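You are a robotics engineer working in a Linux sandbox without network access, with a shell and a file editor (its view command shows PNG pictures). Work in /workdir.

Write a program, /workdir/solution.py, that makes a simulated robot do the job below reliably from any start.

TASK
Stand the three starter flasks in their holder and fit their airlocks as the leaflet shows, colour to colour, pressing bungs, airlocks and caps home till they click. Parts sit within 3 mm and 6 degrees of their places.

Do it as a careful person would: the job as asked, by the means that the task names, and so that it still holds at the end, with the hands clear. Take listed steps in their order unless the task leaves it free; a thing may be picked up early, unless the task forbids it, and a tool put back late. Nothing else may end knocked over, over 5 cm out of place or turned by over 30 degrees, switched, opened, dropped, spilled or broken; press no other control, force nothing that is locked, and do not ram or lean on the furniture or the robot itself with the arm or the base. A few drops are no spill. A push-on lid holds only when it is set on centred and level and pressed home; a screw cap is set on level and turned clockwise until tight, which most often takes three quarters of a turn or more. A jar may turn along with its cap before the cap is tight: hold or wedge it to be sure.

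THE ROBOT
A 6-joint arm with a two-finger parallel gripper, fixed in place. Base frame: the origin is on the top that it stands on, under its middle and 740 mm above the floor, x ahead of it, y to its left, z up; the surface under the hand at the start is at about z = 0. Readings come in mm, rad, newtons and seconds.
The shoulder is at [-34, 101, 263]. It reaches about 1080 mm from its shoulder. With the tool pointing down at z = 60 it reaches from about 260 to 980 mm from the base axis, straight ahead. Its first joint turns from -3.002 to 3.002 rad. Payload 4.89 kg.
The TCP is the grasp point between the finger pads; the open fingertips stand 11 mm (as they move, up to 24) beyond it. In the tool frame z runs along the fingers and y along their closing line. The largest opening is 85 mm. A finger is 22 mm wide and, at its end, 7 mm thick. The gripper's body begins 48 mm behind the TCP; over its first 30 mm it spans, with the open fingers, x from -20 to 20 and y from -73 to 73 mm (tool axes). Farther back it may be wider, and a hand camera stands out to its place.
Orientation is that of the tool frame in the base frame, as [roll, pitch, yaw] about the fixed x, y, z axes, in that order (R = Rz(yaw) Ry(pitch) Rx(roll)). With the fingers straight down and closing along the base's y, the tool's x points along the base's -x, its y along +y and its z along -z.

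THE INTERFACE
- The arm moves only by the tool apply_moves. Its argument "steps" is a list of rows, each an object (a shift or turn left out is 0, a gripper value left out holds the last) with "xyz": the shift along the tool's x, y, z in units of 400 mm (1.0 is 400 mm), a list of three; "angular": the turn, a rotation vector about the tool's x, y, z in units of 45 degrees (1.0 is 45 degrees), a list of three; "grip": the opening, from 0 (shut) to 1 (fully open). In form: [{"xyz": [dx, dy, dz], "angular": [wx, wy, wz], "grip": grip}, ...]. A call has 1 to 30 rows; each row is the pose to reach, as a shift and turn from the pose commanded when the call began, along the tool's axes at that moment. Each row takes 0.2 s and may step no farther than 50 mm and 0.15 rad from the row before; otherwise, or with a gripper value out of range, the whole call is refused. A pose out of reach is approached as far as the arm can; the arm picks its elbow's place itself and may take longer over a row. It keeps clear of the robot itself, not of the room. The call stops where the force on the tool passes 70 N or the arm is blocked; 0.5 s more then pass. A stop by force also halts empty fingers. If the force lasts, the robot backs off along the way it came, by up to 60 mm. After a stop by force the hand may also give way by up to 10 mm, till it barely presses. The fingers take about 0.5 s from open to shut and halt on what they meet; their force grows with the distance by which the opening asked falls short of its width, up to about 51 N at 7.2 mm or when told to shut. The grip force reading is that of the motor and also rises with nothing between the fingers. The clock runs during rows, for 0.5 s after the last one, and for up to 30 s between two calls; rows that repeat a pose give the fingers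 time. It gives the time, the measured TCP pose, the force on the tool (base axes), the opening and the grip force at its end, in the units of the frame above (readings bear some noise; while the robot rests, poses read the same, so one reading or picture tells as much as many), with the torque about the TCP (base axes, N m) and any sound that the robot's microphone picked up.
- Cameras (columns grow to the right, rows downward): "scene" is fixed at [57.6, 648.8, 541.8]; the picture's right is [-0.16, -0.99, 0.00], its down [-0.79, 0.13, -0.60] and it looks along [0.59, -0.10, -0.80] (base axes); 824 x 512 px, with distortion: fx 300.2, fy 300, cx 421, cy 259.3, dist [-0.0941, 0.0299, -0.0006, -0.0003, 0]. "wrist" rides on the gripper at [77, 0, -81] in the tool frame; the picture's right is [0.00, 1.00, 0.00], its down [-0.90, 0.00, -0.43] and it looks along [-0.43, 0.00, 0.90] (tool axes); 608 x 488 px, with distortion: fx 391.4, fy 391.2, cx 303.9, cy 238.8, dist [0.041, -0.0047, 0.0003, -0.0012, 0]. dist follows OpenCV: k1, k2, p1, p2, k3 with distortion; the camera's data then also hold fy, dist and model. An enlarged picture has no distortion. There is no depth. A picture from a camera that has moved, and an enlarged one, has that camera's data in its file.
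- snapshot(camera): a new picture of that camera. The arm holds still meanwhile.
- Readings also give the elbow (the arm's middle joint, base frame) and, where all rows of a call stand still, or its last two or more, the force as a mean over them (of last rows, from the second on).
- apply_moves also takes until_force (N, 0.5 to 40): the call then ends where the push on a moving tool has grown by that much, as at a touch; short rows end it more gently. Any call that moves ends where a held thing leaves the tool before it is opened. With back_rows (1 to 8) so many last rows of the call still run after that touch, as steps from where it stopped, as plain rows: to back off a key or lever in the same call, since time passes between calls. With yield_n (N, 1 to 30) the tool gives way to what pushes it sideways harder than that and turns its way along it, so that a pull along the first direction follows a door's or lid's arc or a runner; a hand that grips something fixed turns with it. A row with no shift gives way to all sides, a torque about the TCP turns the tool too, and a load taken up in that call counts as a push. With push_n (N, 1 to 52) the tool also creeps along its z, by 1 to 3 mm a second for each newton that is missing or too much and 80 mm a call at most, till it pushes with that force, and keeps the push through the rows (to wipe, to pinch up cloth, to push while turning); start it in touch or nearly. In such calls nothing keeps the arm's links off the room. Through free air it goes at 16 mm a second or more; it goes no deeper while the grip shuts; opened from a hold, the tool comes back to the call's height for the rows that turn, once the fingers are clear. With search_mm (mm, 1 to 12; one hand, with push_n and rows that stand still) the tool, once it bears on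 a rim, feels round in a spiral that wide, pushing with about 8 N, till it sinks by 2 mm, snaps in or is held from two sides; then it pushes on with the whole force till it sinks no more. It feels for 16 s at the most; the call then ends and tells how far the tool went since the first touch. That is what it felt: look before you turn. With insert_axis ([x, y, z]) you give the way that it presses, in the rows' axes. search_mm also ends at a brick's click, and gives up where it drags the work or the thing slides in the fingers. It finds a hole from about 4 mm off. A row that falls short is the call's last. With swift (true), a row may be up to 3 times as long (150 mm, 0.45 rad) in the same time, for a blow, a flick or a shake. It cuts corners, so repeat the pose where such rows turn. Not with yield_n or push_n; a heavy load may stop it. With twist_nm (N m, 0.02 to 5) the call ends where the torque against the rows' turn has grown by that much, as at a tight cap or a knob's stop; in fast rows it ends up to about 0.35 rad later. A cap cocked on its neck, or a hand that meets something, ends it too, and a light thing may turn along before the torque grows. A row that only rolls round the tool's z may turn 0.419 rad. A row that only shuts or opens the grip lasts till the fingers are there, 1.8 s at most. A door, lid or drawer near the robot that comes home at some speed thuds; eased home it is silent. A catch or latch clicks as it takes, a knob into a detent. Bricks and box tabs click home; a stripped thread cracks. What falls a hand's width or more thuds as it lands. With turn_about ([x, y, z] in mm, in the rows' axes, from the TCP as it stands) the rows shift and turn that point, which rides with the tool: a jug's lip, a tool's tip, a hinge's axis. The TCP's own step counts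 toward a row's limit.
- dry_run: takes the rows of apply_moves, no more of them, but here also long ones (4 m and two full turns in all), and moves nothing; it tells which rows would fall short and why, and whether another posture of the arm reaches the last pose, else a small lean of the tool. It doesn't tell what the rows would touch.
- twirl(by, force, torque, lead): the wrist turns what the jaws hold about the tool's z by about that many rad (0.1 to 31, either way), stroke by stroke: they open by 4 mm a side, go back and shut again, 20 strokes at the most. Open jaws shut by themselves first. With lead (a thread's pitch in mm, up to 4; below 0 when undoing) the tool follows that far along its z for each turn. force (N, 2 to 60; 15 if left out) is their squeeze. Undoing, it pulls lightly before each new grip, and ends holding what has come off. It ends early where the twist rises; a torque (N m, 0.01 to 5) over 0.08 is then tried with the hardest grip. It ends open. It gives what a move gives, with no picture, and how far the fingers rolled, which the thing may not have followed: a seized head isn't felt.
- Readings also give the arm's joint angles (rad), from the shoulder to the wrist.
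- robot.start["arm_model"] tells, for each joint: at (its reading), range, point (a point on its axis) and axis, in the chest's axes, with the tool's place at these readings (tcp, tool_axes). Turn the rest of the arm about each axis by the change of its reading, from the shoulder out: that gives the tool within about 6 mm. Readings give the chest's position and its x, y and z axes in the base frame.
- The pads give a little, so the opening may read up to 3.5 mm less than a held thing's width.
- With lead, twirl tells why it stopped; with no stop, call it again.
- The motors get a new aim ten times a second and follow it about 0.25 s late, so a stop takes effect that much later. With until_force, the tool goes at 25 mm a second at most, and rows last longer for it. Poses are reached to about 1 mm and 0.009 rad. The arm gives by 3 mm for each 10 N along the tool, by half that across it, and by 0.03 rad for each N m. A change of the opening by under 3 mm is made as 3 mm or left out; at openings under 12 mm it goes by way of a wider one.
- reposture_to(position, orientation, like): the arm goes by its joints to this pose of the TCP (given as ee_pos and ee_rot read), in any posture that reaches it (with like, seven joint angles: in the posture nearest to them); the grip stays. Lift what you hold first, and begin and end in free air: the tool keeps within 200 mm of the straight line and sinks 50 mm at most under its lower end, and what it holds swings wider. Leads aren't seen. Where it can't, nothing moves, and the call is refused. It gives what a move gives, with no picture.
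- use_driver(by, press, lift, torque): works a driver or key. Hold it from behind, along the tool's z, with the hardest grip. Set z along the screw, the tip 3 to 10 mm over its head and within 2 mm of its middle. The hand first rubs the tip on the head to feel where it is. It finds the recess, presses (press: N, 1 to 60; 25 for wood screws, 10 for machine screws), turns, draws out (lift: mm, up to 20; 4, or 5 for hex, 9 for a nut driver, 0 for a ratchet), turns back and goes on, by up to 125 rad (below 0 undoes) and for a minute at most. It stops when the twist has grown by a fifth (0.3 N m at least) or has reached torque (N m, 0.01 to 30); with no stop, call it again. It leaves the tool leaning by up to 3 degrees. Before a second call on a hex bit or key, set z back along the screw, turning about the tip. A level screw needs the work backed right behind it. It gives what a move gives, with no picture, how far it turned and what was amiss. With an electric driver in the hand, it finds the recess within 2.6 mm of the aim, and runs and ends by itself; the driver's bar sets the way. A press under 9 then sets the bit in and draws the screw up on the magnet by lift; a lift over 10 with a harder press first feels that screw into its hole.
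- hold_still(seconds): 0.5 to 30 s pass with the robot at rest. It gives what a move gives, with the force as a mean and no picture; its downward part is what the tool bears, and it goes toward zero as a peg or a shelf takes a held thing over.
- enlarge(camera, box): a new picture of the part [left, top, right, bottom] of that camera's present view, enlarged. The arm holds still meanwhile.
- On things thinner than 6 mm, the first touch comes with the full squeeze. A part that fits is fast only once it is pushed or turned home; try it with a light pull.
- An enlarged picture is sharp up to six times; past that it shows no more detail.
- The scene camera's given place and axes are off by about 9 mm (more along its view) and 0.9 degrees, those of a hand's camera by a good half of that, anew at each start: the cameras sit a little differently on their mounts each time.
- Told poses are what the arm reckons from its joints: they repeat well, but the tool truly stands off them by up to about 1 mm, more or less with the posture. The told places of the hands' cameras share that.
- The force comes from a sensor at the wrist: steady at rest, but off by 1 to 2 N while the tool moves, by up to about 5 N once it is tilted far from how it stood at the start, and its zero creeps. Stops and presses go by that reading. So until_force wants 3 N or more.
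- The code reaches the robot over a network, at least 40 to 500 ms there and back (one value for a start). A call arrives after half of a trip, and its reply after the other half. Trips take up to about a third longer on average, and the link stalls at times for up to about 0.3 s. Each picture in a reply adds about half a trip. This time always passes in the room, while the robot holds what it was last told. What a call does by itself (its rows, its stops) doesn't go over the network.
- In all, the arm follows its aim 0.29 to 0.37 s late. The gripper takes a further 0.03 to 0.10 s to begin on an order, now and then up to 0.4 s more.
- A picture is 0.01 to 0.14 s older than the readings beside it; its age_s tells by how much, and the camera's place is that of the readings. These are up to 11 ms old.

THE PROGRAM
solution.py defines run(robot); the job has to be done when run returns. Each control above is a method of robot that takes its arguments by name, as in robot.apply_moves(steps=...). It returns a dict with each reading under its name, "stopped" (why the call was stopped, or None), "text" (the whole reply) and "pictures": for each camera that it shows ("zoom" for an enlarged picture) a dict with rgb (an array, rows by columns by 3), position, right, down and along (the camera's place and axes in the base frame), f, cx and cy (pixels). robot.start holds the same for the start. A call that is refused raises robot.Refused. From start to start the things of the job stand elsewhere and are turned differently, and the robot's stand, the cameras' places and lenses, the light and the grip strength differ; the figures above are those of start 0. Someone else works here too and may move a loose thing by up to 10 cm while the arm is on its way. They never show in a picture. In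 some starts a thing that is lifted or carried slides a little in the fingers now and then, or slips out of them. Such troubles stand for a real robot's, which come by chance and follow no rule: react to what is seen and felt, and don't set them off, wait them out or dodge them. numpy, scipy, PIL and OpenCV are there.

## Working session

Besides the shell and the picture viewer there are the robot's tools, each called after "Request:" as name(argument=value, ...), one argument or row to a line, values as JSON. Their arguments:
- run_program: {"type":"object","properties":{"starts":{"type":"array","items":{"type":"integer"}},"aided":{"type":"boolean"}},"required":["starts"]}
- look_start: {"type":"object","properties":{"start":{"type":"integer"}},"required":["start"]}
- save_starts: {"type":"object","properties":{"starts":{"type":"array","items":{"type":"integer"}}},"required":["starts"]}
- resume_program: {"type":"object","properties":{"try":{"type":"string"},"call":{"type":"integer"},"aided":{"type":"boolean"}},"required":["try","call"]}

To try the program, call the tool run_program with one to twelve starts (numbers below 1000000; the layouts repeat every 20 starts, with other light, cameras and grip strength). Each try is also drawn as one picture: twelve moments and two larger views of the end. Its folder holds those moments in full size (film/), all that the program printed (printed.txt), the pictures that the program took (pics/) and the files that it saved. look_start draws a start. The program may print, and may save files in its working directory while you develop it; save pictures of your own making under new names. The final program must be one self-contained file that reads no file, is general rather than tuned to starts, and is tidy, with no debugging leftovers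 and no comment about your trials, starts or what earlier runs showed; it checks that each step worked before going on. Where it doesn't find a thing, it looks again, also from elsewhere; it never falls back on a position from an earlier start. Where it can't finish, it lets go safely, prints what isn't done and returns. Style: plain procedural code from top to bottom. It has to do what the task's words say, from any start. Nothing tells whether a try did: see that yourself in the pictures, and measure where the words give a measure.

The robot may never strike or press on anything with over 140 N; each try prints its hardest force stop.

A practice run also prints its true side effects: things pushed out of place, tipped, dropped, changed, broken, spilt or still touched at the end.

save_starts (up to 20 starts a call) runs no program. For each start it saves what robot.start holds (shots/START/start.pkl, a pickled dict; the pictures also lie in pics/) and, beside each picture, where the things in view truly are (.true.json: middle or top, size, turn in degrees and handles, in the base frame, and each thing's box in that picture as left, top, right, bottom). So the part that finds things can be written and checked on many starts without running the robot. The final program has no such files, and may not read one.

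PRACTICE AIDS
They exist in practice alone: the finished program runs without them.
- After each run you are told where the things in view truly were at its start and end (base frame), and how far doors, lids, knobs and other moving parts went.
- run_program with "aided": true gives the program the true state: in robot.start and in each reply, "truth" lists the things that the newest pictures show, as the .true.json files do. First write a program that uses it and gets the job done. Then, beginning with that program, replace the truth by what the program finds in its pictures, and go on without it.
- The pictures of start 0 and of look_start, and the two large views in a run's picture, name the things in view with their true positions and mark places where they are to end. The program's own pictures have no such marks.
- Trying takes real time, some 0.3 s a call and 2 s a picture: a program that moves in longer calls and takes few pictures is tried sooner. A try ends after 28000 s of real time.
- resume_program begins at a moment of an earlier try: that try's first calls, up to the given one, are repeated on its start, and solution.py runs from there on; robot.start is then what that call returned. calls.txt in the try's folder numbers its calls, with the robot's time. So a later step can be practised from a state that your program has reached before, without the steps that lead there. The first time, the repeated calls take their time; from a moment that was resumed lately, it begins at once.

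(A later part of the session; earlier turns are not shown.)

```bash
cd /workdir; cat dev/p4_plan.py
```

```text
# ---------------------------------------------------------------- planning

STEPS = ("flask", "bung", "airlock", "bell", "cap")
SEATS = {"flask": 0.0, "bung": 120.0, "airlock": 124.0, "bell": 158.0, "cap": 209.0}  # over the flask's bottom
# Ways to hold a part: (its width there, the lowest height that the fingertips reach, how far they reach past its axis,
# the hand's leans from that axis in degrees, a drawback).
HOLDS = {
    "flask": [(35, 113, 14, (0, 15, 30, 45), 0)],
    "bung": [(38, 22, 0, (0, 12, 24, 36), 0), (38, 22, 5, (50, 65, 80), 20)],
    "airlock": [(33.5, 52, 9, (45, 60, 75, 90), 0), (33.5, 66, 9, (45, 60, 75, 90), 8), (33.5, 38, 9, (60, 75, 90), 8),
                (33.5, 76, 0, (0, 20), 0), (33.5, 44, 9, (105, 120, 135), 20), (33.5, 58, 4, (60, 75, 90, 105, 120), 25)],
    "bell": [(21.5, 33, 0, (0,), 0), (21.5, 33, 0, (12, 24, 36), 12), (21.5, 31, 3.5, (50, 65), 30)],
    "cap": [(41, 1.5, 0, (0, 12, 24, 36), 0), (41, 1.5, 5, (50, 65), 20)],
}
# Further ways, only to draw a part out of a corner or to turn it over.
MAKESHIFT_HOLDS = {
    "flask": [(35, 113, 7, (45, 53, 60), 10), (35, 101, 9, (75, 90, 105, 120), 30), (59, 60, 9, (75, 90, 105), 70)],
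    "bung": [(29, 6, 5, (90, 105, 120, 135), 30)],
    "airlock": [(33.5, 82, 9, (60, 75, 90, 105), 45), (33.5, 82, 4, (60, 75, 90, 105), 55), (8.5, 2, 5, (75, 90, 105), 60)],
    "bell": [(21.5, 22, 3.5, (50, 65), 10), (21.5, 12, 5, (75, 90, 105, 120, 135), 30)],
    "cap": [(41, -15, 7, (120, 135), 30)],
}
# The flasks are a tight fit. In the middle pocket one comes to rest leaning: (shift, turn) in the holder's axes.
POCKET_FIT = {"red": ((0, 0.7, 0), (0, 0, 0)), "yellow": ((-1.8, -1.7, 2.8), (-0.058, 0.061, 0)),
              "blue": ((0, 0, 0), (0, 0, 0))}
STAND_OFF, HOVER = 70.0, 46.0


def part_named(kind, colour):
    return next(part for part in S.parts if (part["kind"], part["colour"]) == (kind, colour))


def column(colour):
    return [thing for thing in known_things() if thing["colour"] == colour and thing["state"] == "fitted"]


def seat_of(part):
    """The part as it is to end: in or on its flask once that stands, and else where that flask is to stand."""
    base = part_named("flask", part["colour"])
    if base["state"] != "fitted":
        shift, twist = POCKET_FIT[part["colour"]]
        base = {"o": to_world(S.holder, np.add(shift, (pocket_x(part["colour"]), 0, POCKET_FLOOR))),
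                "R": S.holder["R"] @ turn(twist)}
    return dict(part, o=on_axis(base, SEATS[part["kind"]]), R=base["R"], state="fitted", drawback=0)


def release_pose(grasp, goal):
    """Where a part is let go. The fingers don't fit into an airlock, so a bell is let go from the rim's height:
    plumb over its seat, and a little uphill of that where the airlock leans."""
    if goal["kind"] == "bell" and goal["state"] == "fitted":
        rim = SEATS["airlock"] + CONES["airlock"][-1][2] - SEATS["bell"]
        return dict(goal, o=goal["o"] + (rim + 2 - grasp["lowest"]) * unit(UP - 0.4 * axis_of(goal)))
    return goal


def grasps_for(part, holds):
    """The part's pose in the tool's axes, for each way to hold it."""
    grasps = []
    for hold in holds:
        width, lowest, past, leans, drawback = hold
        for lean in np.radians(np.union1d(leans, np.negative(leans))):
            R = turn([0, np.pi + lean, 0])
            x = 6 * np.sign(lean) * (past < 7)
            height = lowest + past * abs(np.cos(lean)) + (11 - abs(x)) * abs(np.sin(lean))
            grip = np.array([x, 0, fingertip(width) - past])
            cost = drawback + (0 if part["kind"] == "airlock" else 15 * abs(lean))
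            grasps.append(dict(part, o=grip - height * R[:, 2], R=R, lowest=lowest, height=height, width=width, cost=cost,
                               firm=hold in HOLDS[part["kind"]]))
    return sorted(grasps, key=lambda grasp: grasp["cost"])


def end_grasps(part):
    """The same for taking a short part that lies on its side by its two ends."""
    length = length_of(part)
    return [dict(part, o=np.array([x, side * length / 2, fingertip(length) - 7]), R=turn([side * np.pi / 2, 0, 0]),
                 lowest=0, height=length / 2, width=length, cost=70, firm=False)
            for x in (0, -6, 6) for side in (-1, 1) if length < 60 and abs(axis_of(part)[2]) < 0.5]


def hand_pose(pose, grasp, spins=0.0):
    """The tool's pose that brings a grasped part to a pose, turned about its own axis by each of the spins."""
    R = pose["R"] @ turn(np.multiply.outer(spins, UP)) @ grasp["R"].T
    return pose["o"] - R @ grasp["o"], R


def crowding(p, R, opening, held, touching, least):
    """For rows of tool poses: a cost that grows near things and near the joints' limits; infinite if too near."""
    q = joints_for(p, R)
    cost, valid = np.full(len(q), np.inf), in_range(q)
    if valid.any():
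        q = q[valid]
        fingers, rest = clearance(q, opening, held, touching)
        cramp = np.maximum(0.25 - np.minimum(q - JOINT_LOW, JOINT_HIGH - q), 0).sum(1)
        cost[valid] = (np.interp(fingers - least, (-2, 0, 6), (70, 18, 0), left=np.inf)
                       + np.interp(rest, (3, 7, 28), (70, 21, 0), left=np.inf)
                       + np.interp(elbow_room(q), (0, 14), (40, 0), left=np.inf) + 60 * cramp)
    return cost


def way_up(pose):
    """The way in which a part is lifted from a pose: along its axis or plumb, and away from the robot's plate."""
    out = axis_of(pose) if pose["state"] == "fitted" or is_upright(pose) else UP
    points = to_world(pose, skin(pose))
    gaps = (points - np.clip(points, *PLATE)) * (1, 1, 0)
    if pose["state"] == "loose" and gaps.any() and np.linalg.norm(gaps, axis=1).min() < 22:
        return unit(out + unit(gaps.mean(0)))
    return out


def plan_reach(part, pose, grasp):
    """The best way for the hand to be at a part's pose: free to come or go empty, and free to go or come loaded."""
    fitted = pose["state"] == "fitted"
    touching = [part] + (column(part["colour"]) if fitted else [])
    supports = touching + [S.holder] + S.fixtures
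    out, width, spins = way_up(pose), grasp["width"], np.arange(48) * np.pi / 24
    p, R = hand_pose(pose, grasp, spins)
    cost = 8 * angle_between(R[..., 2], -UP) + crowding(p, R, width, None, touching, 2)
    if fitted and part["kind"] == "flask":  # it will be turned either way in its pocket
        cost = np.max([np.roll(cost, k) for k in range(-2, 3)], 0)
    least, i = -2, cost.argmin()
    if pose is part and np.isfinite(cost[i]):  # it may stay as close to things as it is now
        least = min(least, clearance(joints_for(p[i:i + 1], R[i:i + 1]), width, grasp, supports)[0][0] - 2)
    for height in (HOVER, HOVER / 2, 8):
        live = np.isfinite(cost)
        if not live.any():
            return None
        cost[live] += crowding(p[live] + height * out, R[live], width, grasp, supports, least) / 3
    live = np.isfinite(cost)
    p, R, spins, cost = p[live], R[live], spins[live], cost[live]
    best = None
    for spare, rise, drawback in ((18, 0, 0), (18, 1, 4), (9, 0, 14), (9, 1, 18), (5.5, 0, 45)):
        if len(p) and (best is None or best["cost"] > cost.min() + drawback):
            away = STAND_OFF * unit(rise * UP - R[..., 2])
            total = cost + drawback + np.max([crowding(p + share * away, R, width + spare, None, touching, 2)
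                                              for share in (0, 0.15, 0.35, 0.6, 1)], 0)
            detours = np.linalg.norm((joints_for(p, R) - joints_for(S.aim_p, S.aim_R)) * JOINT_LEVER, axis=1)
            i = np.argmin(total + detours / 250)
            if total[i] < (np.inf if best is None else best["cost"]):
                best = {"cost": total[i], "spin": spins[i], "away": away[i], "out": out, "opening": width + spare}
    return best


def plan_move(part, goals, least=np.inf):
    """The best (grasp, way to pick the part up, goal) for taking it to one of the goals, or None if none costs less."""
    best = None
    makeshift = goals[0]["state"] == "loose" and (part["kind"] in ("flask", "airlock") or not is_upright(part))
    holds = HOLDS[part["kind"]] + MAKESHIFT_HOLDS[part["kind"]] * makeshift
    for grasp in grasps_for(part, holds) + end_grasps(part) * makeshift:
        pick = plan_reach(part, part, grasp) if grasp["cost"] < least else None
        for goal in goals:
            cost = np.inf if pick is None else grasp["cost"] + pick["cost"] + goal["drawback"]
            place = plan_reach(part, release_pose(grasp, goal), grasp) if cost < least else None
            if place is not None and cost + place["cost"] < least:
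                best, least = (grasp, pick, goal), cost + place["cost"]
    return best


def free_spots(part):
    """Poses on the bare table at which a part is easy to take and out of the way."""
    grid = to_world(S.holder, grid_of((-400, -240), (400, 300), 0, 20.0)).reshape(-1, 3)
    others = [thing for thing in known_things() if thing is not part] + [seat_of(f) for f in S.parts if f["kind"] == "flask"]
    room = np.min([distance_to(thing, grid + z * UP) for thing in others for z in (10, 100)], 0)
    reach = np.linalg.norm(grid[:, :2], axis=1)
    cost = (4 * np.maximum(110 - room, 0) + 2 * np.maximum(abs(reach - 560) - 120, 0)
            + 0.1 * np.linalg.norm(grid - part["o"], axis=1))
    kind, standing, lying = part["kind"], [], []
    for _ in range(3):
        place = grid[cost.argmin()]
        cost[np.linalg.norm(grid - place, axis=1) < 90] = np.inf
        standing.append(dict(part, o=place, R=np.eye(3), state="loose", drawback=0))
        lying.append(dict(part, o=place + LYING[kind][1] * UP + length_of(part) / 2 * unit(place), state="loose", flat=True,
                          R=align(UP, lying_axis(kind, -unit(place))), drawback=0 if kind == "airlock" else 60 + 60 * part["moves"]))
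    return lying if kind == "airlock" else standing + lying * (not is_upright(part))


def is_in_the_way(part):
    """Whether a loose part lies where a flask is to stand, or would be hard to take once the flasks stand there."""
    points = to_world(part, skin(part))
    flasks = [other for other in S.parts if other["kind"] == "flask" and other["state"] != "fitted" and other is not part]
    if not flasks or distance_to(S.holder, points).min() > 45:
        return False
    if any(distance_to(seat_of(flask), points).min() < 8 for flask in flasks):
        return True
    earlier = [other for other in S.parts if STEPS.index(other["kind"]) < STEPS.index(part["kind"])]
    present = [dict(other) for other in earlier]
    for other in earlier:
        other.update(seat_of(other))
    plan = plan_move(part, [seat_of(part)])
    for other, state in zip(earlier, present):
        other.update(state)
    return bool(earlier) and (plan is None or plan[0]["cost"] + plan[1]["cost"] > 45)
```

```bash
cd /workdir; cat dev/p1_geometry.py
```

```text
"""Stand three flasks in their holder, then fit bungs, airlocks, bells and caps, colour to colour.

Lengths are in mm, angles in rad, forces in N. A thing is a dict with its kind, its colour and its
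pose: "o" is the middle of its lower end and "R" its axes, of which z runs up through it.
"""
import types

import cv2
import numpy as np
from scipy.sparse.csgraph import dijkstra
from scipy.spatial.transform import Rotation

S = types.SimpleNamespace()  # what is known of the robot and the bench
UP = np.array([0.0, 0.0, 1.0])
COLOURS = ("red", "yellow", "blue")


class Trouble(Exception):
    """A step did not work."""


# ---------------------------------------------------------------- shapes of the things

# Each part is a stack of cones: (lower height, its radius, upper height, its radius, how it looks).
CONES = {
    "flask": [(0, 36, 10, 42.5, "glass"), (10, 42.5, 59.5, 29.45, "glass"), (59.5, 29.45, 81.6, 22.95, "colour"),
              (81.6, 22.95, 103, 17, "glass"), (103, 17, 140, 18.5, "glass")],
    "bung": [(0, 12.3, 6.8, 14.55, "colour"), (6.8, 14.55, 21, 14.55, "colour"), (21, 19.5, 31, 19.5, "colour"),
             (31, 19.5, 32, 18.5, "colour")],
    "airlock": [(0, 3.45, 8, 4.65, "grey"), (8, 4.65, 28, 4.65, "grey"), (28, 9.6, 35, 17, "grey"),
                (35, 17.65, 48.8, 17.65, "colour"), (48.8, 17.05, 94, 17.05, "grey")],
    "bell": [(0, 11, 40, 11, "grey"), (40, 11, 42, 9, "grey")],
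    "cap": [(0, 20.2, 11, 20.2, "colour"), (11, 20.2, 12, 19.2, "colour")],
}
# The outline that the hand keeps clear of: (heights, radii).
OUTLINE = {
    "flask": ((0, 8, 14, 103, 140), (36, 42.5, 42.5, 19, 19)),
    "bung": ((0, 18, 32), (14, 19.5, 19.5)),
    "airlock": ((0, 25, 33, 94), (4.5, 5, 17, 17)),
    "bell": ((0, 42), (11, 11)),
    "cap": ((0, 12), (20.2, 20.2)),
}
# A part on its side: (the rise of its axis, the height of its lower end's middle).
LYING = {"flask": (-0.18, 43.6), "bung": (0.33, 11.3), "airlock": (0, 17), "bell": (0, 11), "cap": (0, 20.2)}
PITCH, POCKET_FLOOR, HOLDER_TOP = 108.0, 6.0, 22.0
STAND_SIZE = np.array([184.0, 56.0, 36.0])
LEAFLET_WIDTH, LEAFLET_LENGTH, LEAFLET_LEAN = 420.0, 297.0, 0.47
# The holder's x runs from red to blue and its y toward the wall. The arm stays short of the wall
# and above the gear that stands at both ends of the bench: boxes as (low corner, high corner).
WALL = 440.0
BENCH_GEAR = [((470, -30, 0), (640, 160, 106)), ((640, -20, 0), (1300, 440, 275)),
              ((-1100, -360, 0), (-600, 0, 250))]
UNSEEN = [((-420, -350, 0), (640, 440, 150)), ((-340, 240, 0), (300, 440, 275))]  # until it has been looked at
WORK_AREA = ((-470.0, -345.0), (530.0, 430.0))


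def unit(v):
    return v / np.linalg.norm(v, axis=-1, keepdims=True)


def turn(rotation_vector):
    return Rotation.from_rotvec(rotation_vector).as_matrix()


def turn_vector(R):
    return Rotation.from_matrix(R).as_rotvec()


def angle_between(a, b):
    return np.arccos(np.clip(np.sum(unit(a) * unit(b), -1), -1, 1))


def align(a, b):
    """The smallest turn that takes direction a to direction b."""
    normal = np.cross(a, b)
    if np.linalg.norm(normal) < 1e-9:
        normal = np.cross(a, [0.6, 0.48, 0.64])
    return turn(unit(normal) * angle_between(a, b))


def level(yaw):
    return np.array([np.cos(yaw), np.sin(yaw), 0.0])


def lying_axis(kind, heading):
    return np.cos(LYING[kind][0]) * heading + np.sin(LYING[kind][0]) * UP


def new_thing(kind, colour, o, R):
    return {"kind": kind, "colour": colour, "o": np.array(o, float), "R": R, "state": "loose"}


def known_things():
    """All things whose place is known, but for the bells that are inside their airlocks."""
    return [S.holder] + S.fixtures + [part for part in S.parts if part["state"] != "lost"
                                      and (part["kind"], part["state"]) != ("bell", "fitted")]


def name_of(thing):
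    return "bell" if thing["kind"] == "bell" else f"{thing['colour']} {thing['kind']}"


def axis_of(thing):
    return thing["R"][:, 2]


def is_upright(thing):
    return bool(axis_of(thing)[2] > 0.95)


def yaw_of(thing):
    return np.arctan2(thing["R"][1, 0], thing["R"][0, 0])


def length_of(thing):
    return OUTLINE[thing["kind"]][0][-1]


def on_axis(thing, height):
    return thing["o"] + height * axis_of(thing)


def middle_of(thing):
    return on_axis(thing, length_of(thing) / 2)


def turned_round(thing):
    """The same thing with its ends exchanged."""
    return dict(thing, o=on_axis(thing, length_of(thing)), R=thing["R"] * (1, -1, -1))


def to_world(thing, points):
    return thing["o"] + np.asarray(points, float) @ thing["R"].T


def to_local(thing, points):
    return (points - thing["o"]) @ thing["R"]


def circle(radius, height, count):
    a = np.arange(count) * 2 * np.pi / count
    return np.stack([radius * np.cos(a), radius * np.sin(a), np.full(count, float(height))], 1)


def pocket_x(colour):
    return (COLOURS.index(colour) - 1) * PITCH


def box_distance(points, low, high):
    d = np.maximum(np.asarray(low) - points, points - np.asarray(high))
    return np.linalg.norm(np.maximum(d, 0), axis=-1) + np.minimum(d.max(-1), 0)


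def distance_to(thing, points):
    """About how far the points lie outside a thing."""
    p = to_local(thing, points)
    if thing["kind"] == "holder":
        block = box_distance(p, (-163, -69, -20), (163, 55, HOLDER_TOP))
        brackets = box_distance(p, (-185, -20, -20), (185, 20, 12))
        across = np.hypot(p[..., 0] - PITCH * np.clip(np.round(p[..., 0] / PITCH), -1, 1), p[..., 1])
        return np.maximum(np.minimum(block, brackets), np.minimum(41 - across, p[..., 2] - POCKET_FLOOR))
    if thing["kind"] == "stand":
        return box_distance(p, STAND_SIZE * (-0.5, -0.5, -1), STAND_SIZE * (0.5, 0.5, 1))
    if thing["kind"] == "leaflet":
        block = box_distance(p, (-LEAFLET_WIDTH / 2 - 4, -6, -20), (LEAFLET_WIDTH / 2 + 4, 200, 270))
        return np.maximum(block, p[..., 2] * np.sin(LEAFLET_LEAN) - p[..., 1] * np.cos(LEAFLET_LEAN) - 6)
    heights, radii = OUTLINE[thing["kind"]]
    out = np.hypot(p[..., 0], p[..., 1]) - np.interp(p[..., 2], heights, radii)
    beyond = np.maximum(-p[..., 2], p[..., 2] - heights[-1])
    return np.hypot(np.maximum(out, 0), np.maximum(beyond, 0)) + np.minimum(np.maximum(out, beyond), 0)


def is_on_bench(place, rolled):
    """Whether a part can be at a place: over the table, farther along its front if it has rolled, and not in the
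    robot's foot, the gear or the leaflet's pictures."""
    bench = to_local(S.holder, place)
    more = np.array([130.0 * (rolled and bench[1] < 0), 0])
    return (np.all(bench[:2] > WORK_AREA[0] - more) and np.all(bench[:2] < WORK_AREA[1] + more)
            and np.linalg.norm(place[:2]) > 135 and all(box_distance(bench, *box) > 0 for box in BENCH_GEAR)
            and all(distance_to(thing, place) > -10 for thing in S.fixtures if thing["kind"] == "leaflet"))


def skin(thing):
    """Points on a part's surface, in its own axes."""
    heights, radii = OUTLINE[thing["kind"]]
    levels = np.union1d(heights, np.arange(0, heights[-1], 24))
    return np.vstack([circle(np.interp(h, heights, radii), h, 12) for h in levels])


# ---------------------------------------------------------------- the arm

SHOULDER = np.array([60.0, 0.0, 263.0])
UPPER_ARM, FOREARM, SIDE_OFFSET, WRIST_OFFSET, TOOL_LENGTH = 425.0, 392.0, 134.0, 100.0, 242.0
PLATE = ((-135, -215, 67), (152, 132, 102))  # overhangs the robot's foot
JOINT_LOW = np.array([-2.9, -1.6, 0.16, -1.1, 0.35, -2.98])
JOINT_HIGH = np.array([2.9, 1.9, 2.73, 4.7, 2.79, 2.98])
# Balls that cover the links: (along the upper arm, along the forearm, sideways, along the wrist, radius).
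ARM_BALLS = np.array(
    [(x, 0, 138, 0, 56) for x in range(85, 426, 68)]
    + [(425, 0, n, 0, 58) for n in (50, 95)]
    + [(425, x, 7, 0, 46) for x in range(0, 393, 49)]
    + [(425, x, 10, 0, 66) for x in range(147, 393, 35)]
    + [(425, 392, 50, 0, 45), (425, 392, 95, 0, 44)]
    + [(425, 392, 134, u, 45) for u in (-20, 20, 60, 100)], float)


def arm_axes(q):
    """For rows of joint angles: the directions of the links, the TCP and the tool's axes."""
    base, shoulder, elbow, pitch, swing, roll = (q[:, i:i + 1] for i in range(6))
    ahead = np.hstack([np.cos(base), np.sin(base), 0 * base])
    side = np.cross(UP, ahead)
    upper = np.sin(shoulder) * ahead + np.cos(shoulder) * UP
    fore = np.sin(shoulder + elbow) * ahead + np.cos(shoulder + elbow) * UP
    wrist = np.cos(shoulder + elbow - pitch) * ahead - np.sin(shoulder + elbow - pitch) * UP
    z = np.cos(swing) * side + np.sin(swing) * np.cross(side, wrist)
    x = -wrist * np.cos(roll) - np.cross(z, wrist) * np.sin(roll)
    p = SHOULDER + UPPER_ARM * upper + FOREARM * fore + SIDE_OFFSET * side + WRIST_OFFSET * wrist + TOOL_LENGTH * z
    return np.stack([upper, fore, side, wrist], 1), p, np.stack([x, np.cross(z, x), z], -1)


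def joints_for(p, R):
    """Joint angles for rows of tool poses, with the elbow up; NaN where a pose is out of reach."""
    x, z = R[..., 0], R[..., 2]
    w = p - TOOL_LENGTH * z - SHOULDER
    with np.errstate(invalid="ignore"):
        base = np.arctan2(w[..., 1], w[..., 0]) - np.arcsin(SIDE_OFFSET / np.hypot(w[..., 0], w[..., 1]))
        ahead = np.stack([np.cos(base), np.sin(base), 0 * base], -1)
        dip = np.arctan2(-np.sum(z * ahead, -1), -z[..., 2])
        wrist = np.cos(dip)[..., None] * ahead - np.sin(dip)[..., None] * UP
        out, up = np.sum((w - WRIST_OFFSET * wrist) * ahead, -1), (w - WRIST_OFFSET * wrist)[..., 2]
        elbow = np.arccos((out ** 2 + up ** 2 - UPPER_ARM ** 2 - FOREARM ** 2) / (2 * UPPER_ARM * FOREARM))
        shoulder = np.arctan2(out, up) - np.arctan2(FOREARM * np.sin(elbow), UPPER_ARM + FOREARM * np.cos(elbow))
        swing = np.arccos(np.sum(z * np.cross(UP, ahead), -1))
    roll = np.arctan2(np.sum(np.cross(x, wrist) * z, -1), -np.sum(wrist * x, -1))
    q = np.stack([base, shoulder, elbow, shoulder + elbow - dip, swing, roll], -1)
    centre = (JOINT_LOW + JOINT_HIGH) / 2
    return (q - centre + np.pi) % (2 * np.pi) - np.pi + centre


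def in_range(q):
    return np.all((q >= JOINT_LOW) & (q <= JOINT_HIGH), -1)


def elbow_room(q):
    """For rows of joint angles: how much nearer to the wall the elbow, which stands out sideways, may come.

    The arm is mounted so that it can always turn while its upper arm stands upright."""
    housing = to_local(S.holder, SHOULDER + (UPPER_ARM, 0, 188, 0) @ arm_axes(q)[0])
    return max(WALL - S.doubt - 66, to_local(S.holder, SHOULDER)[1] + 189) - housing[:, 1]


def fingertip(opening):
    """How far the fingertips stand beyond the TCP."""
    return np.interp(opening, (0, 20, 30, 41, 60, 85), (23.7, 24, 23.3, 22.2, 18.6, 11))


def hand_balls(opening):
    """Balls that cover the hand, as (x, y, z, radius) in the tool's axes; the 24 of the fingers come first."""
    y, z = opening / 2, fingertip(opening)
    fingers = [(x * (11 - r), side * (y + r), z - back, r) for side in (-1, 1) for x in (-1, 0, 1)
               for back, r in ((3, 3.2), (9, 5.6), (19, 6.8), (31, 7))]
    links = [(x, side * (y + out), z - back, r) for side in (-1, 1) for x in (-7, 7)
             for out, back, r in ((11, 42, 11), (19, 54, 13))]
    knuckles = [(x, side * 44, depth, 19) for side in (-1, 1) for x in (-4, 4) for depth in (-62, -92)]
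    body = [(0, 0, -72, 26), (0, 0, -105, 41), (0, 0, -140, 43), (0, 0, -175, 44), (0, 0, -215, 44), (0, 0, -262, 45),
            (82, 0, -92, 28), (50, 0, -110, 24), (-36, 0, -88, 22), (-36, 0, -104, 22)]
    return np.array(fingers + links + knuckles + body, float)


def clearance(q, opening, held=None, touching=()):
    """For rows of joint angles: how far the fingers and their load stay from all that they aren't meant to be
    touching, and how far the rest of the arm stays from everything."""
    links, p, R = arm_axes(q)
    hand = hand_balls(opening)
    fine = 24
    if held is not None:
        points = to_world(held, skin(held))
        hand = np.vstack([np.c_[points, np.zeros(len(points))], hand])
        fine += len(points)
    hand_points = p[:, None] + hand[:, :3] @ R.transpose(0, 2, 1)
    arm_points = SHOULDER + ARM_BALLS[:, :4] @ links
    points = np.concatenate([hand_points, arm_points], 1)
    radii = np.r_[hand[:, 3], ARM_BALLS[:, 4]]

    # Gaps count several times over where the hand has to come close: to the table, and to what it handles.
    bench = to_local(S.holder, points)
    d = points[..., 2] - radii
    d[:, :fine] = 4 * d[:, :fine] + 2
    d = np.minimum(d, WALL - S.doubt - bench[..., 1] - radii)
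    for low, high in S.keep_out:
        d = np.minimum(d, box_distance(bench, low, high) - radii)
    foot = np.maximum(np.hypot(points[..., 0], points[..., 1]) - 155, points[..., 2] - 70)
    mast = np.hypot(points[..., 0] + 90, points[..., 1] + 170) - 35
    d = np.minimum(d, np.minimum.reduce([foot, box_distance(points, *PLATE), mast]) - radii)
    for thing in known_things():
        if thing is not S.held:
            handled = any(thing is other for other in touching)
            near = points[..., 2] - radii < (330 if thing["kind"] == "leaflet" else thing["o"][2] + 200)
            near[:, :fine] &= not handled
            gaps = distance_to(thing, points[near]) - radii[np.nonzero(near)[1]]
            d[near] = np.minimum(d[near], gaps * (3 if handled and thing["kind"] in CONES else 1))

    own = np.r_[:fine:5, fine:len(hand)]
    gaps = np.linalg.norm(hand_points[:, own, None] - arm_points[:, None, :16], axis=-1)
    gaps = (gaps - hand[own, 3, None] - ARM_BALLS[:16, 4]).min((1, 2))
    pedestal = (np.hypot(hand_points[..., 0] - SHOULDER[0], hand_points[..., 1]) - 75 - hand[:, 3]).min(1)
    return d[:, :fine].min(1), np.minimum.reduce([d[:, fine:].min(1), gaps - 6, pedestal])
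```

```bash
cd /workdir; cat dev/p2_motion.py; cat dev/dev.py; cat tmp/x_drop.py; cat tmp/t99.py
```

```text
# ---------------------------------------------------------------- moving

ROW_MM, ROW_RAD = 47.0, 0.14
JOINT_LEVER = np.array([800.0, 700.0, 520.0, 330.0, 330.0, 260.0])
TRAVEL_MARGIN = 18.0


def set_pose(p, R):
    S.p, S.R = p, R
    if S.held is not None:
        S.held["o"], S.held["R"] = p + R @ S.grasp["o"], R @ S.grasp["R"]


def note(reply):
    """Keep a reply's readings."""
    S.reply = reply
    set_pose(np.array(reply["ee_pos"], float), Rotation.from_euler("xyz", reply["ee_rot"]).as_matrix())
    S.force = np.array(reply["wrist_force"], float)
    S.width, S.joints = reply["grip_width"], np.delete(reply["joint angles"], 2)
    S.clicked = S.clicked or any(sound in str(reply.get("heard")) for sound in ("snap", "click"))


def send(poses, **options):
    """Take the tool through the poses; False if it was stopped or fell short."""
    for first in range(0, len(poses), 30):
        batch = poses[first:first + 30]
        rows = [{"xyz": (S.aim_R.T @ (p - S.aim_p) / 400).tolist(),
                 "angular": (turn_vector(S.aim_R.T @ R) / (np.pi / 4)).tolist(),
                 "grip": S.opening / 85} for p, R in batch]
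        try:
            note(S.robot.apply_moves(steps=rows, **options))
        except S.robot.Refused as refusal:
            raise Trouble(f"a move was refused ({refusal})")
        S.aim_p, S.aim_R = batch[-1]
        if S.reply["stopped"] or "out of reach" in S.reply["text"]:
            S.aim_p, S.aim_R = S.p, S.R
            return False
    return True


def straight(p0, R0, p1, R1, step):
    """Poses along a straight line, without its first."""
    twist = turn_vector(R1 @ R0.T)
    count = int(max(1, np.ceil(np.linalg.norm(p1 - p0) / step), np.ceil(np.linalg.norm(twist) / ROW_RAD)))
    return [(p0 + s * (p1 - p0), turn(s * twist) @ R0) for s in np.arange(1, count + 1) / count]


def slide(p, R=None, step=25.0, **options):
    """Take the tool's aim straight to a pose."""
    return send(straight(S.aim_p, S.aim_R, p, S.aim_R if R is None else R, step), **options)


def steer(p, R, **options):
    """Take the tool itself straight to a pose, allowing for how far it now stands off its aim."""
    return slide(p + S.aim_p - S.p, R @ S.R.T @ S.aim_R, **options)


def set_opening(opening):
    S.opening = float(np.clip(opening, 0, 85))
    send([(S.aim_p, S.aim_R)])


def carries_flask():
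    return S.held is not None and S.held["kind"] == "flask" and is_upright(S.grasp["origin"])


def travel_slack(q):
    """For rows of joint angles, by how much the needs of free travel are exceeded: to keep clear of things, to pass
    over the loose ones wherever they may have been moved, to keep a held flask upright and the elbow off the wall."""
    fingers, rest = clearance(q, max(S.width, S.opening), S.grasp)
    _, p, R = arm_axes(q)
    points = hand_balls(S.width)[:, :3] if S.held is None else to_world(S.grasp, skin(S.grasp))
    flasks_about = S.held is None and any(part["kind"] == "flask" and part["state"] != "fitted" for part in S.parts)
    height = p[:, 2] + (R[:, 2] @ points.T).min(1) - (145 if flasks_about else 50)
    upright = 0 * height
    if carries_flask():
        upright = 200 * (0.2 - angle_between(R @ axis_of(S.grasp), UP))
    return np.stack([np.minimum(fingers, rest + 4) - TRAVEL_MARGIN, height, upright, elbow_room(q)], 1)


def way_stations(ends, spread, count):
    """Postures to travel by: above and inside both ends and upright along the wall, or else scattered between them."""
    if count:
        share = S.random.uniform(-0.1, 1.1, (count, 1))
        q = ends[0] + share * (ends[1] - ends[0]) + spread * S.random.normal(size=(count, 6))
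        _, p, R = arm_axes(np.clip(q, JOINT_LOW, JOINT_HIGH))
        p[:, 2] = S.random.uniform(min(arm_axes(ends)[1][:, 2]), 480, count)
        if carries_flask():
            R = np.array([align(r @ axis_of(S.grasp), UP) @ r for r in R])
    else:
        _, p, R = arm_axes(ends)
        moves = [(up, inward) for up in (0, 35, 80, 140, 220) for inward in (0, 110, 240) if up or inward]
        p = np.vstack([p + up * UP - inward * unit((p - SHOULDER) * (1, 1, 0)) for up, inward in moves])
        upright = ends + ends[:, 1:2] * (0, -1, 1, 0, 0, 0)
        upright[:, 0] = yaw_of(S.holder)
        _, along_wall, axes = arm_axes(upright)
        p, R = np.vstack([p, along_wall]), np.vstack([R] * len(moves) + [axes])
    q = joints_for(p, R)
    q = q[in_range(q)]
    return q[np.all(travel_slack(q) >= np.minimum(travel_slack(ends).min(0), 0), 1)] if len(q) else q


def find_route(start, goal):
    """Postures that lead clear of everything from start to goal, or None."""
    nodes = ends = np.array([start, goal])
    at_ends = travel_slack(ends) - (1, 3, 3, 1)
    checked = {}

    def is_free(a, b):
        q = np.linspace(nodes[a], nodes[b], int(np.linalg.norm((nodes[a] - nodes[b]) * JOINT_LEVER) / 20) + 3)
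        from_ends = np.linalg.norm((q[:, None] - ends) * JOINT_LEVER, axis=-1)
        needed = (at_ends + from_ends[..., None] * (0.08, 0.3, 0.1, 0.01)).min(1)
        return np.all(travel_slack(q) >= np.minimum(needed, 0))

    for spread, count in ((0, 0), (0.25, 60), (0.5, 120), (0.9, 200)):
        nodes = np.vstack([nodes, way_stations(ends, spread, count)])
        cost = np.linalg.norm((nodes[:, None] - nodes) * JOINT_LEVER, axis=-1) + 60
        for (a, b), free in checked.items():
            if not free:
                cost[a, b] = cost[b, a] = 0
        for _ in range(150):
            before = dijkstra(cost, indices=0, return_predecessors=True)[1]
            if before[1] < 0:
                break
            path = [1]
            while path[0] != 0:
                path.insert(0, before[path[0]])
            for a, b in zip(path, path[1:]):
                if (a, b) not in checked:
                    checked[a, b] = is_free(a, b)
                if not checked[a, b]:
                    cost[a, b] = cost[b, a] = 0
                    break
            else:
                return nodes[path]
    return None


def take_working_posture():
    """Swing an arm that stands in another posture, as with its wrist turned over, off the wall and bring it round there."""
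    ahead, away = arm_axes(S.joints[None])[1][0] - SHOULDER, to_world(S.holder, (0, -150, 0)) - SHOULDER
    swing = np.arctan2(np.cross(ahead, away)[2], ahead[:2] @ away[:2])
    _, points, axes = arm_axes(S.joints + np.linspace(0, swing, int(abs(swing) / 0.05) + 2)[:, None] * (1, 0, 0, 0, 0, 0))
    send(list(zip(points, axes)))
    q = np.array([np.arctan2(away[1], away[0]) - 0.27, 0, np.pi / 2, np.pi / 2, np.pi / 2, 0])
    _, (p,), (R,) = arm_axes(q[None])
    try:
        note(S.robot.reposture_to(position=p.tolist(), orientation=Rotation.from_matrix(R).as_euler("xyz").tolist(),
                                  like=np.insert(q, 2, 0).tolist()))
    except S.robot.Refused as refusal:
        raise Trouble(f"the arm could not take its working posture ({refusal})")
    S.aim_p, S.aim_R = S.p, S.R


def travel(p, R):
    """Take the tool to a pose in free air, round whatever is in the way."""
    if abs(S.joints - joints_for(S.p, S.R)).max() > 1:
        take_working_posture()
    route = find_route(joints_for(S.aim_p, S.aim_R), joints_for(p, R))
    if route is None:
        raise Trouble("no free way for the arm")
    poses = []
    for a, b in zip(route, route[1:]):
        _, points, axes = arm_axes(np.linspace(a, b, 41))
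        shifts = np.linalg.norm(np.diff(points, axis=0), axis=1) / ROW_MM
        turns = np.linalg.norm(turn_vector(axes[1:] @ axes[:-1].transpose(0, 2, 1)), axis=1) / ROW_RAD
        effort = np.r_[0, np.cumsum(np.maximum(shifts, turns) + 1e-6)]
        shares = np.interp(np.linspace(0, effort[-1], int(effort[-1] * 1.02) + 2)[1:], effort, np.linspace(0, 1, 41))
        _, points, axes = arm_axes(a + shares[:, None] * (b - a))
        poses += list(zip(points, axes)) + [(points[-1], axes[-1])]
    if not send(poses[:-1]):
        raise Trouble(f"the arm was stopped on its way ({S.reply['stopped'] or 'out of reach'})")
    if np.linalg.norm(S.p - S.aim_p) > 5 or np.linalg.norm(turn_vector(S.R @ S.aim_R.T)) > 0.03:
        S.aim_p, S.aim_R = S.p, S.R


def viewpoint(target, distance, away_from=(), along=None):
    """A tool pose that shows the target to the hand's camera: not from the given directions, and from steeply above
    or else as nearly along a line as can be."""
    tilts, bearings, rolls = np.meshgrid(np.radians([4, 14, 24, 34, 44, 54]), np.arange(12) * np.pi / 6,
                                         np.arange(12) * np.pi / 6)
    tilts, bearings, rolls = tilts.ravel(), bearings.ravel(), rolls.ravel()
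    outward = np.stack([np.sin(tilts) * np.cos(bearings), np.sin(tilts) * np.sin(bearings), np.cos(tilts)], 1)
    right = unit(np.cross(outward, np.stack([np.cos(rolls), np.sin(rolls), 0 * rolls], 1)))
    R = np.stack([right, np.cross(-outward, right), -outward], -1) @ turn([-0.1, 0, 0]) @ S.camera_axes
    p = target + distance * outward - R @ S.camera_place
    q = joints_for(p, R)
    cost = np.linalg.norm((q - joints_for(S.aim_p, S.aim_R)) * JOINT_LEVER, axis=1) + 900 * tilts
    if along is not None:
        cost += 3000 * np.arccos(np.minimum(abs(outward @ along), 1))
    for direction in away_from:
        cost += 3000 * np.maximum(0.55 - angle_between(outward, direction), 0)
    possible = in_range(q) & (elbow_room(q) > 8)
    order = [i for i in np.argsort(cost) if possible[i]]
    for i in order[:300]:
        sight = target + np.arange(70, distance, 15)[:, None] * outward[i]
        blocked = any(distance_to(thing, sight).min() < 12 < distance_to(thing, target)
                      for thing in known_things() if thing is not S.held)
        if not blocked and np.all(travel_slack(q[i:i + 1]) >= (8, 0, 0, 0)):
            return p[i], R[i]
    raise Trouble("no place to look from")


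# ================================================================ development hooks (not part of the final program)
import pickle, time, os, copy
np.set_printoptions(precision=1, suppress=True, linewidth=200)
D = types.SimpleNamespace(calls=0, truth=[], n=0, verbose=VERBOSE)
NAMES = {'flask': 'taped flask', 'bung': 'bung', 'airlock': 'banded airlock', 'bell': 'white airlock bell', 'cap': 'dust cap'}

class Proxy:
    def __init__(self, robot): self.r = robot; self.start = robot.start; self.Refused = robot.Refused
    def __getattr__(self, name):
        def call(**kw):
            D.calls += 1
            reply = getattr(self.r, name)(**kw)
            if reply.get('truth') and name == 'snapshot': D.truth = reply['truth']
            if name == 'snapshot': D.raw = reply['pictures'].get('wrist')
            if 'leant' in reply.get('text', ''): say(0, '  LEANT', D.calls, [l for l in reply['text'].split('\n') if 'leant' in l])
            return reply
        return call

def state():
    return copy.deepcopy({k: v for k, v in vars(S).items() if k not in ('robot', 'reply', 'faces')})

def true_of(part):
    c = [t for t in D.truth if NAMES[part['kind']] in t['name'] and (part['kind'] == 'bell' or part['colour'] in t['name'])]
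    return min(c, key=lambda t: np.linalg.norm(t['centre'] - middle_of(part))) if c else None

def err(part):
    t = true_of(part)
    a = axis_of(part)
    return f"[{name_of(part)} est {middle_of(part)} tilt {np.degrees(np.arccos(np.clip(a[2], -1, 1))):.1f}" + (f" err {middle_of(part) - t['centre']} true tilt {t['tilt']} z {t['foot_top_z']}]" if t else "]")

def wrap(name, before=None, after=None):
    old = globals()[name]
    def new(*a, **k):
        if before: before(*a, **k)
        out = old(*a, **k)
        if after: after(out, *a, **k)
        return out
    globals()[name] = new

def say(level, *a):
    text = ' '.join(str(x) for x in a)
    if level <= D.verbose: print(text)
    with open('full.txt', 'a') as f: f.write(text + '\n')

def on_picture(pic):
    D.n += 1
    os.makedirs('log', exist_ok=True)
    pickle.dump((D.raw, state(), D.truth), open(f'log/p{D.calls:04d}.pkl', 'wb'))

def checkpoint(tag):
    def f(part, *a):
        os.makedirs('log', exist_ok=True)
        pickle.dump(state(), open(f'log/c{D.calls:04d}.pkl', 'wb'))
        say(1, f"== {tag} {name_of(part)} {part['colour']} call {D.calls} t {S.reply['time']} cpu {time.process_time():.0f}")
    return f

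def on_send(ok, poses, **k):
    extra = f" h {S.held['o']}" if S.held is not None else ''
    say(3, f"    {D.calls} t{S.reply['time']} n{len(poses)} {k or ''} p {S.p} off {S.p - S.aim_p} F {S.force} T {np.array(S.reply['torque']).round(2).tolist()} w {S.width}{extra} {S.reply.get('heard') or ''} {(S.reply['stopped'] or '')[:60]}")

def on_plan(plan, part, goals, *a):
    if plan is None: say(2, '  plan: none for', name_of(part)); return
    g, pick, goal = plan
    say(2, f"  plan {name_of(part)}: lean {np.degrees(np.arctan2(-g['R'][0, 2], -g['R'][2, 2])):.0f} lowest {g['lowest']} cost {g['cost']:.0f}+{pick['cost']:.0f} open {pick['opening']} away {pick['away']}")

wrap('take_picture', after=on_picture)
wrap('fit', before=checkpoint('fit'), after=lambda out, part: say(1, '  done', 'clicked' if S.clicked else 'NO CLICK', err(part)))
wrap('move_aside', before=checkpoint('aside'), after=lambda out, part: say(1, '  done', err(part)))
wrap('send', after=on_send)
wrap('plan_move', after=on_plan)
wrap('look_again', after=lambda out, part, *a: say(2, f'  look {D.calls}: moved {0 if out else 99}', err(part)))
wrap('look_at_load', before=lambda part, goal: setattr(D, 'g', dict(S.grasp)),
     after=lambda out, part, goal: say(2, f'  load {D.calls}: shift', on_axis(S.grasp, S.grasp['height']) - on_axis(D.g, D.g['height']), 'turn', np.degrees(turn_vector(S.grasp['R'] @ D.g['R'].T)), err(part), *[err(c) for c in column(part['colour'])[-1:]]))
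wrap('survey', after=lambda out: say(1, 'survey', S.holder['o'], S.mount[:3], np.degrees(S.mount[3:]), [f['kind'] for f in S.fixtures], 'lost', [name_of(p) for p in S.parts if p['state'] == 'lost']))
wrap('search', before=lambda part, *a: say(1, '  SEARCH', name_of(part), D.calls))

wrap('recover', before=lambda part: say(1, '  RECOVER', name_of(part), D.calls, S.p, S.width))
wrap('press_down', before=checkpoint('press'))
_run = run
def run(robot):
    robot = Proxy(robot)
    if RESUME:
        D.calls = int(RESUME[-8:-4])
        S.robot, S.faces = robot, {}
        st = pickle.load(open(RESUME, 'rb'))
        vars(S).update(st[1] if isinstance(st, tuple) else st)
        p, R = S.p, S.R
        S.reply = dict(robot.start)
        (experiment if "experiment" in globals() else lambda: (work(), finish()))()
    else:
        _run(robot)

def on_finish(out):
    for t in D.truth:
        if 'flask' in t['name']:
            c = t['name'].split()[0]
            say(0, 'END', c, 'tilt', t['tilt'], t['foot_top_z'], 'centre in holder', to_local(S.holder, np.array(t['centre'])) - (pocket_x(c), 0, 0), 'est', to_local(S.holder, middle_of(part_named('flask', c))) - (pocket_x(c), 0, 0))
    say(0, 'cpu', round(time.process_time()))
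wrap('finish', after=on_finish)

def on_settle(out, seat):
    say(1, '  settled', D.calls, 'height', round(height_over(seat), 2))
wrap('settle', after=on_settle)

def on_hang(out, part, pose):
    say(1, '  hung', D.calls - D.hang, 'calls, tilt mrad', round(1000 * angle_between(axis_of(part), axis_of(pose)), 1), 'off', part['o'] - pose['o'])
wrap('hang_bell', before=lambda *a: setattr(D, 'hang', D.calls), after=on_hang)

VARIANTS = [dict(), dict(grip=18.5), dict(open=85)]
def experiment():
    res = {}
    trial = 0
    for colour in COLOURS[::-1] * 2:
      try:
        part = part_named('bell', colour)
        search(part)
        move_aside(part)
        HOLDS['bell'] = HOLDS['bell']
        g = grasps_for(part, HOLDS['bell'][:1])[0]
        fresh, last = True, None
        while trial < 120:
            if fresh:
                for _ in range(3):
                    if not is_upright(part): move_aside(part)
                pick = plan_reach(part, part, g)
                p, R0 = hand_pose(part, g, pick['spin']); S.opening = 39.5; travel(p + 60 * UP, R0)
                home, fresh = part['o'].copy(), False
            V = VARIANTS[trial % len(VARIANTS)]
            S.opening = 39.5
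            slide(part['o'] - R0 @ g['o'] + 60 * UP, R0)
            pics = [take_picture()]
            adjust(pics, [at_rest(part)], (12, 6, 3, 2))
            fell = true_of(part)['tilt'] > 20
            if last is not None:
                d = (part['o'] - before) @ R0
                res.setdefault(last, []).append(np.r_[d[:2] * (np.nan if fell else 1), tilts]); say(1, trial, last, d, true_of(part)['tilt'], np.degrees(tilts).round(2).tolist())
            last = None
            if fell or np.linalg.norm(true_of(part)['centre'] - middle_of(part)) > 3:
                search(part); fresh = True
                continue
            p = part['o'] - R0 @ g['o']
            slide(p + 25 * UP); steer(p, R0); set_opening(V.get('grip', 0))
            Rg = S.R
            before = part['o'] + ((S.p - part['o']) @ R0[:, 1]) * R0[:, 1] - S.p
            drop = 14
            q = home - R0 @ g['o'] + drop * UP
            send([(q + 30 * UP, R0)] * 2 + [(q + 15 * UP, R0), (q, R0)])
            want = turn((turn_vector(Rg @ R0.T) @ R0[:, 1]) * R0[:, 1]) @ R0
            n = 0
            while n < 7 and np.linalg.norm((turn_vector(S.R @ want.T))[:2]) > 0.0025:
                steer(S.p, want); n += 1
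            tilts = np.r_[(turn_vector(S.R @ want.T) @ R0)[:2], (turn_vector(Rg @ R0.T) @ R0)[:2], np.radians(n)]
            before = (before + S.p) * (1, 1, 0) + part['o'] * (0, 0, 1)
            set_opening(V.get('open', 39.5))
            last = trial % len(VARIANTS); trial += 1
        break
      except Exception as t:
        print('lost', repr(t)); S.held = S.grasp = None; set_opening(60); slide(S.aim_p + 100 * UP)
    pickle.dump(res, open('drop.pkl', 'wb'))
    for v, d in res.items():
        d = np.array(d); m = np.nanmedian(d[:, :2], 0)
        print(VARIANTS[v], len(d), 'fell', np.isnan(d[:, 0]).sum(), m.round(2).tolist(), np.sort(np.linalg.norm(d[:, :2] - m, axis=1)).round(1), np.degrees(d[:, 2:]).std(0).round(2).tolist())
exec(open('/workdir/tmp/t97.py').read().split("if __name__")[0])
reset()
rows=[]
for run in sorted(sum([glob.glob('runs/'+a) for a in sys.argv[1:]],[])):
    fs=sorted(glob.glob(run+'/log/p*.pkl'))
    if not fs: continue
    data=[pickle.load(open(f,'rb')) for f in fs[len(fs)//2:]]
    TE=data[-1][2]
    for c in COLOURS:
        for k,(raw,st,T) in enumerate(data):
            b=[q for q in st['parts'] if q['kind']=='bell' and q['colour']==c]
            if b and b[0]['state']=='fitted': break
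        else: continue
        R=np.array([raw['right'],raw['down'],raw['along']]).T@S.camera_axes
        def off(T):
            P={t['name'].split()[-1]:np.array(t['centre'],float) for t in T if t['name'].startswith(c) and t['centre'][2]>72}
            if 'airlock' not in P: return None
            fl=[q for q in st['parts'] if q['kind']=='flask' and q['colour']==c][0]
            ax=P['airlock']+8*axis_of(fl)
            B=[t for t in T if 'white airlock bell' in t['name'] and np.linalg.norm(t['centre']-P['airlock'])<20]
            return np.r_[((B[0]['centre']-ax)@R)[:2],B[0]['tilt']] if B else None
        o1,o2=off(T),off(TE)
        if o1 is None: continue
        if o2 is None: o2=o1*np.nan
        lean=np.degrees(angle_between(R[:,2],-UP))
        down=(axis_of([q for q in st['parts'] if q['kind']=='flask' and q['colour']==c][0])@R)[:2]
        rows.append((run[5:],c,lean,*o1,*o2,*down))
pickle.dump(rows,open('tmp/bells.pkl','wb'))
for c in COLOURS:
    A=np.array([r[2:] for r in rows if r[1]==c])
    for nm,m in (('plumb',A[:,0]<8),('lean',A[:,0]>=8)):
        if m.any(): print(c,nm,m.sum(),'after drop',A[m,1:3].mean(0),A[m,1:3].std(0),'end',np.nanmean(A[m,4:6],0),np.nanstd(A[m,4:6],0),'change',np.nanstd(A[m,4:6]-A[m,1:3],0))
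for r in sorted(rows,key=lambda r:-np.nanmax([np.hypot(r[3],r[4]),np.hypot(r[6],r[7])]))[:30]: print(r[0],r[1],np.array(r[2:]))
```

```bash
cd /workdir; cat tmp/t107.py; python tmp/t107.py '086*' '087*' '088*' '089*' 2>&1 | tail -50; python -c "import mujoco" 2>&1 | tail -1
```

```text
exec(open('/workdir/tmp/lib.py').read())
import glob,re
reset()
rows=[]
for run in sorted(sum([glob.glob('runs/'+a) for a in sys.argv[1:]],[])):
    fs=sorted(glob.glob(run+'/log/p*.pkl'))
    if len(fs)<30: continue
    data=[pickle.load(open(f,'rb')) for f in fs[len(fs)//2:]]
    hung={}
    c=None
    for l in open(run+'/full.txt'):
        m=re.match(r'== fit bell (\w+)',l)
        if m: c=m.group(1)
        m=re.match(r'  hung (\d+) calls, tilt mrad (\S+) off \[([^\]]*)\]',l)
        if m: hung[c]=(float(m.group(2)),np.array(m.group(3).split(),float))
    c='yellow'
    for k,(raw,st,T) in enumerate(data):
        b=[q for q in st['parts'] if q['kind']=='bell' and q['colour']==c]
        if b and b[0]['state']=='fitted': break
    else: continue
    R=np.array([raw['right'],raw['down'],raw['along']]).T@S.camera_axes
    fl=[q for q in st['parts'] if q['kind']=='flask' and q['colour']==c][0]
    down=unit(axis_of(fl)*(1,1,0)); side=np.cross(UP,down); F=np.array([down,side]).T
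    def off(T):
        P={t['name'].split()[-1]:np.array(t['centre'],float) for t in T if t['name'].startswith(c) and t['centre'][2]>72}
        if 'airlock' not in P: return np.zeros(2)*np.nan
        B=[t for t in T if 'white airlock bell' in t['name'] and np.linalg.norm(t['centre']-P['airlock'])<20]
        return (B[0]['centre']-(P['airlock']+8*axis_of(fl)))@F if B else np.zeros(2)*np.nan
    o1,o2=off(T),off(data[-1][2])
    rows.append(np.r_[o1,o2])
    print(run[5:],'drop',o1,'end',o2,'hand lean',round(np.degrees(angle_between(R[:,2],-axis_of(fl)))),'closing line at',round(np.degrees(np.arctan2(R[:,1]@side,R[:,1]@down)))%180,'tilt',hung[c][0],'off',hung[c][1]@F)
A=np.array(rows); print(np.nanmean(A,0),np.nanstd(A,0))
086_start1036 drop [-0.5  -1.41] end [ 0.13 -0.63] hand lean 12 closing line at 118 tilt 2.5 off [ 0.17 -0.27]
086_start1037 drop [ 1.56 -0.27] end [ 1.56 -0.27] hand lean 0 closing line at 169 tilt 0.8 off [-0.06  0.28]
086_start1038 drop [ 1.49 -0.14] end [0.63 0.36] hand lean 0 closing line at 90 tilt 1.6 off [0.19 0.12]
086_start1039 drop [2.2 0.2] end [2.2 0.2] hand lean 12 closing line at 116 tilt 6.7 off [ 0.29 -0.12]
086_start1040 drop [-1.29 -0.77] end [ 0.11 -0.64] hand lean 0 closing line at 28 tilt 1.9 off [0.05 0.22]
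086_start1041 drop [ 2.8  -0.97] end [ 3.56 -0.32] hand lean 0 closing line at 18 tilt 1.5 off [-0.11 -0.49]
086_start1043 drop [ 1.61 -0.21] end [ 1.61 -0.21] hand lean 0 closing line at 43 tilt 2.4 off [-0.05 -0.08]
086_start1044 drop [-1.32 -0.71] end [-0.62  0.  ] hand lean 12 closing line at 75 tilt 1.6 off [-0.14 -0.71]
086_start1045 drop [ 0.23 -0.48] end [ 0.23 -0.48] hand lean 12 closing line at 114 tilt 0.7 off [ 0.34 -0.64]
086_start1046 drop [-1.17 -0.87] end [-0.31 -1.37] hand lean 12 closing line at 15 tilt 1.9 off [-0.3   0.29]
086_start1047 drop [-0.64 -0.  ] end [-0.64 -0.  ] hand lean 12 closing line at 126 tilt 2.8 off [-0.07  0.07]
086_start1048 drop [ 0.13 -0.65] end [-1.28 -0.76] hand lean 0 closing line at 20 tilt 1.9 off [-0.09  0.21]
088_start1041 drop [-1.37 -0.72] end [-0.68  0.  ] hand lean 0 closing line at 9 tilt 0.8 off [ 0.14 -0.14]
088_start1049 drop [ 0.18 -2.08] end [ 0.18 -2.08] hand lean 0 closing line at 168 tilt 2.0 off [0.28 0.02]
088_start1050 drop [-0.63 -0.  ] end [0.76 0.29] hand lean 0 closing line at 57 tilt 2.1 off [ 0.11 -0.19]
088_start1051 drop [-0.62  0.  ] end [-1.3  -0.73] hand lean 12 closing line at 92 tilt 0.6 off [-0.21 -0.08]
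088_start1052 drop [-0.02  0.79] end [0.76 0.17] hand lean 0 closing line at 75 tilt 0.9 off [0.62 0.79]
088_start1053 drop [ 0.74 -0.03] end [ 0.02 -0.72] hand lean 0 closing line at 156 tilt 2.2 off [-0.2   0.36]
088_start1054 drop [0.13 3.07] end [0.13 3.07] hand lean 24 closing line at 110 tilt 0.5 off [ 0.25 -0.16]
088_start1055 drop [-0.02  0.78] end [-0.02  0.78] hand lean 36 closing line at 111 tilt 2.7 off [-0.41  0.45]
088_start1056 drop [0.07 0.7 ] end [0.78 1.41] hand lean 0 closing line at 172 tilt 1.2 off [-0.07 -0.21]
088_start1057 drop [0.79 0.04] end [0.79 0.04] hand lean 0 closing line at 151 tilt 1.4 off [-0.3   0.56]
088_start1058 drop [-0.68 -0.  ] end [ 0.07 -0.66] hand lean 0 closing line at 79 tilt 5.2 off [ 0.16 -0.27]
088_start1059 drop [ 0.51 -1.92] end [ 0.51 -1.92] hand lean 0 closing line at 58 tilt 2.4 off [-0.16 -0.25]
089_start1060 drop [ 1.83 -1.68] end [ 2.66 -2.24] hand lean 0 closing line at 11 tilt 3.5 off [-0.11  0.56]
089_start1061 drop [-1.43 -0.64] end [-0.66  0.  ] hand lean 0 closing line at 10 tilt 0.9 off [-0.23 -0.19]
089_start1062 drop [-0.65 -0.  ] end [-0.65 -0.  ] hand lean 0 closing line at 16 tilt 0.5 off [-0.1  0.2]
089_start1063 drop [-0.64 -1.41] end [ 0.07 -2.11] hand lean 0 closing line at 45 tilt 3.7 off [ 0.15 -0.56]
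089_start1064 drop [-0.71  1.41] end [-1.37  0.66] hand lean 0 closing line at 131 tilt 0.9 off [-0.38  0.33]
089_start1065 drop [-0.64 -0.  ] end [-0.64 -0.  ] hand lean 12 closing line at 117 tilt 1.3 off [0.5  0.75]
089_start1066 drop [-1.23 -0.81] end [ 0.17 -0.59] hand lean 0 closing line at 17 tilt 0.8 off [0.14 0.02]
089_start1067 drop [0.75 0.04] end [0.75 0.04] hand lean 24 closing line at 166 tilt 1.4 off [0.21 0.08]
089_start1068 drop [ 2.86 -0.73] end [ 2.16 -0.02] hand lean 0 closing line at 7 tilt 2.8 off [-0.14 -0.14]
089_start1069 drop [0.07 0.67] end [-0.68  0.  ] hand lean 0 closing line at 169 tilt 3.5 off [-0.43 -0.12]
089_start1070 drop [-0.29 -1.38] end [-0.29 -1.38] hand lean 0 closing line at 59 tilt 1.2 off [0.09 0.53]
089_start1071 drop [-0.62  0.  ] end [-0.62  0.  ] hand lean 12 closing line at 88 tilt 1.2 off [-0.17  0.11]
[ 0.1  -0.28  0.28 -0.28] [1.15 0.96 1.11 0.98]
```

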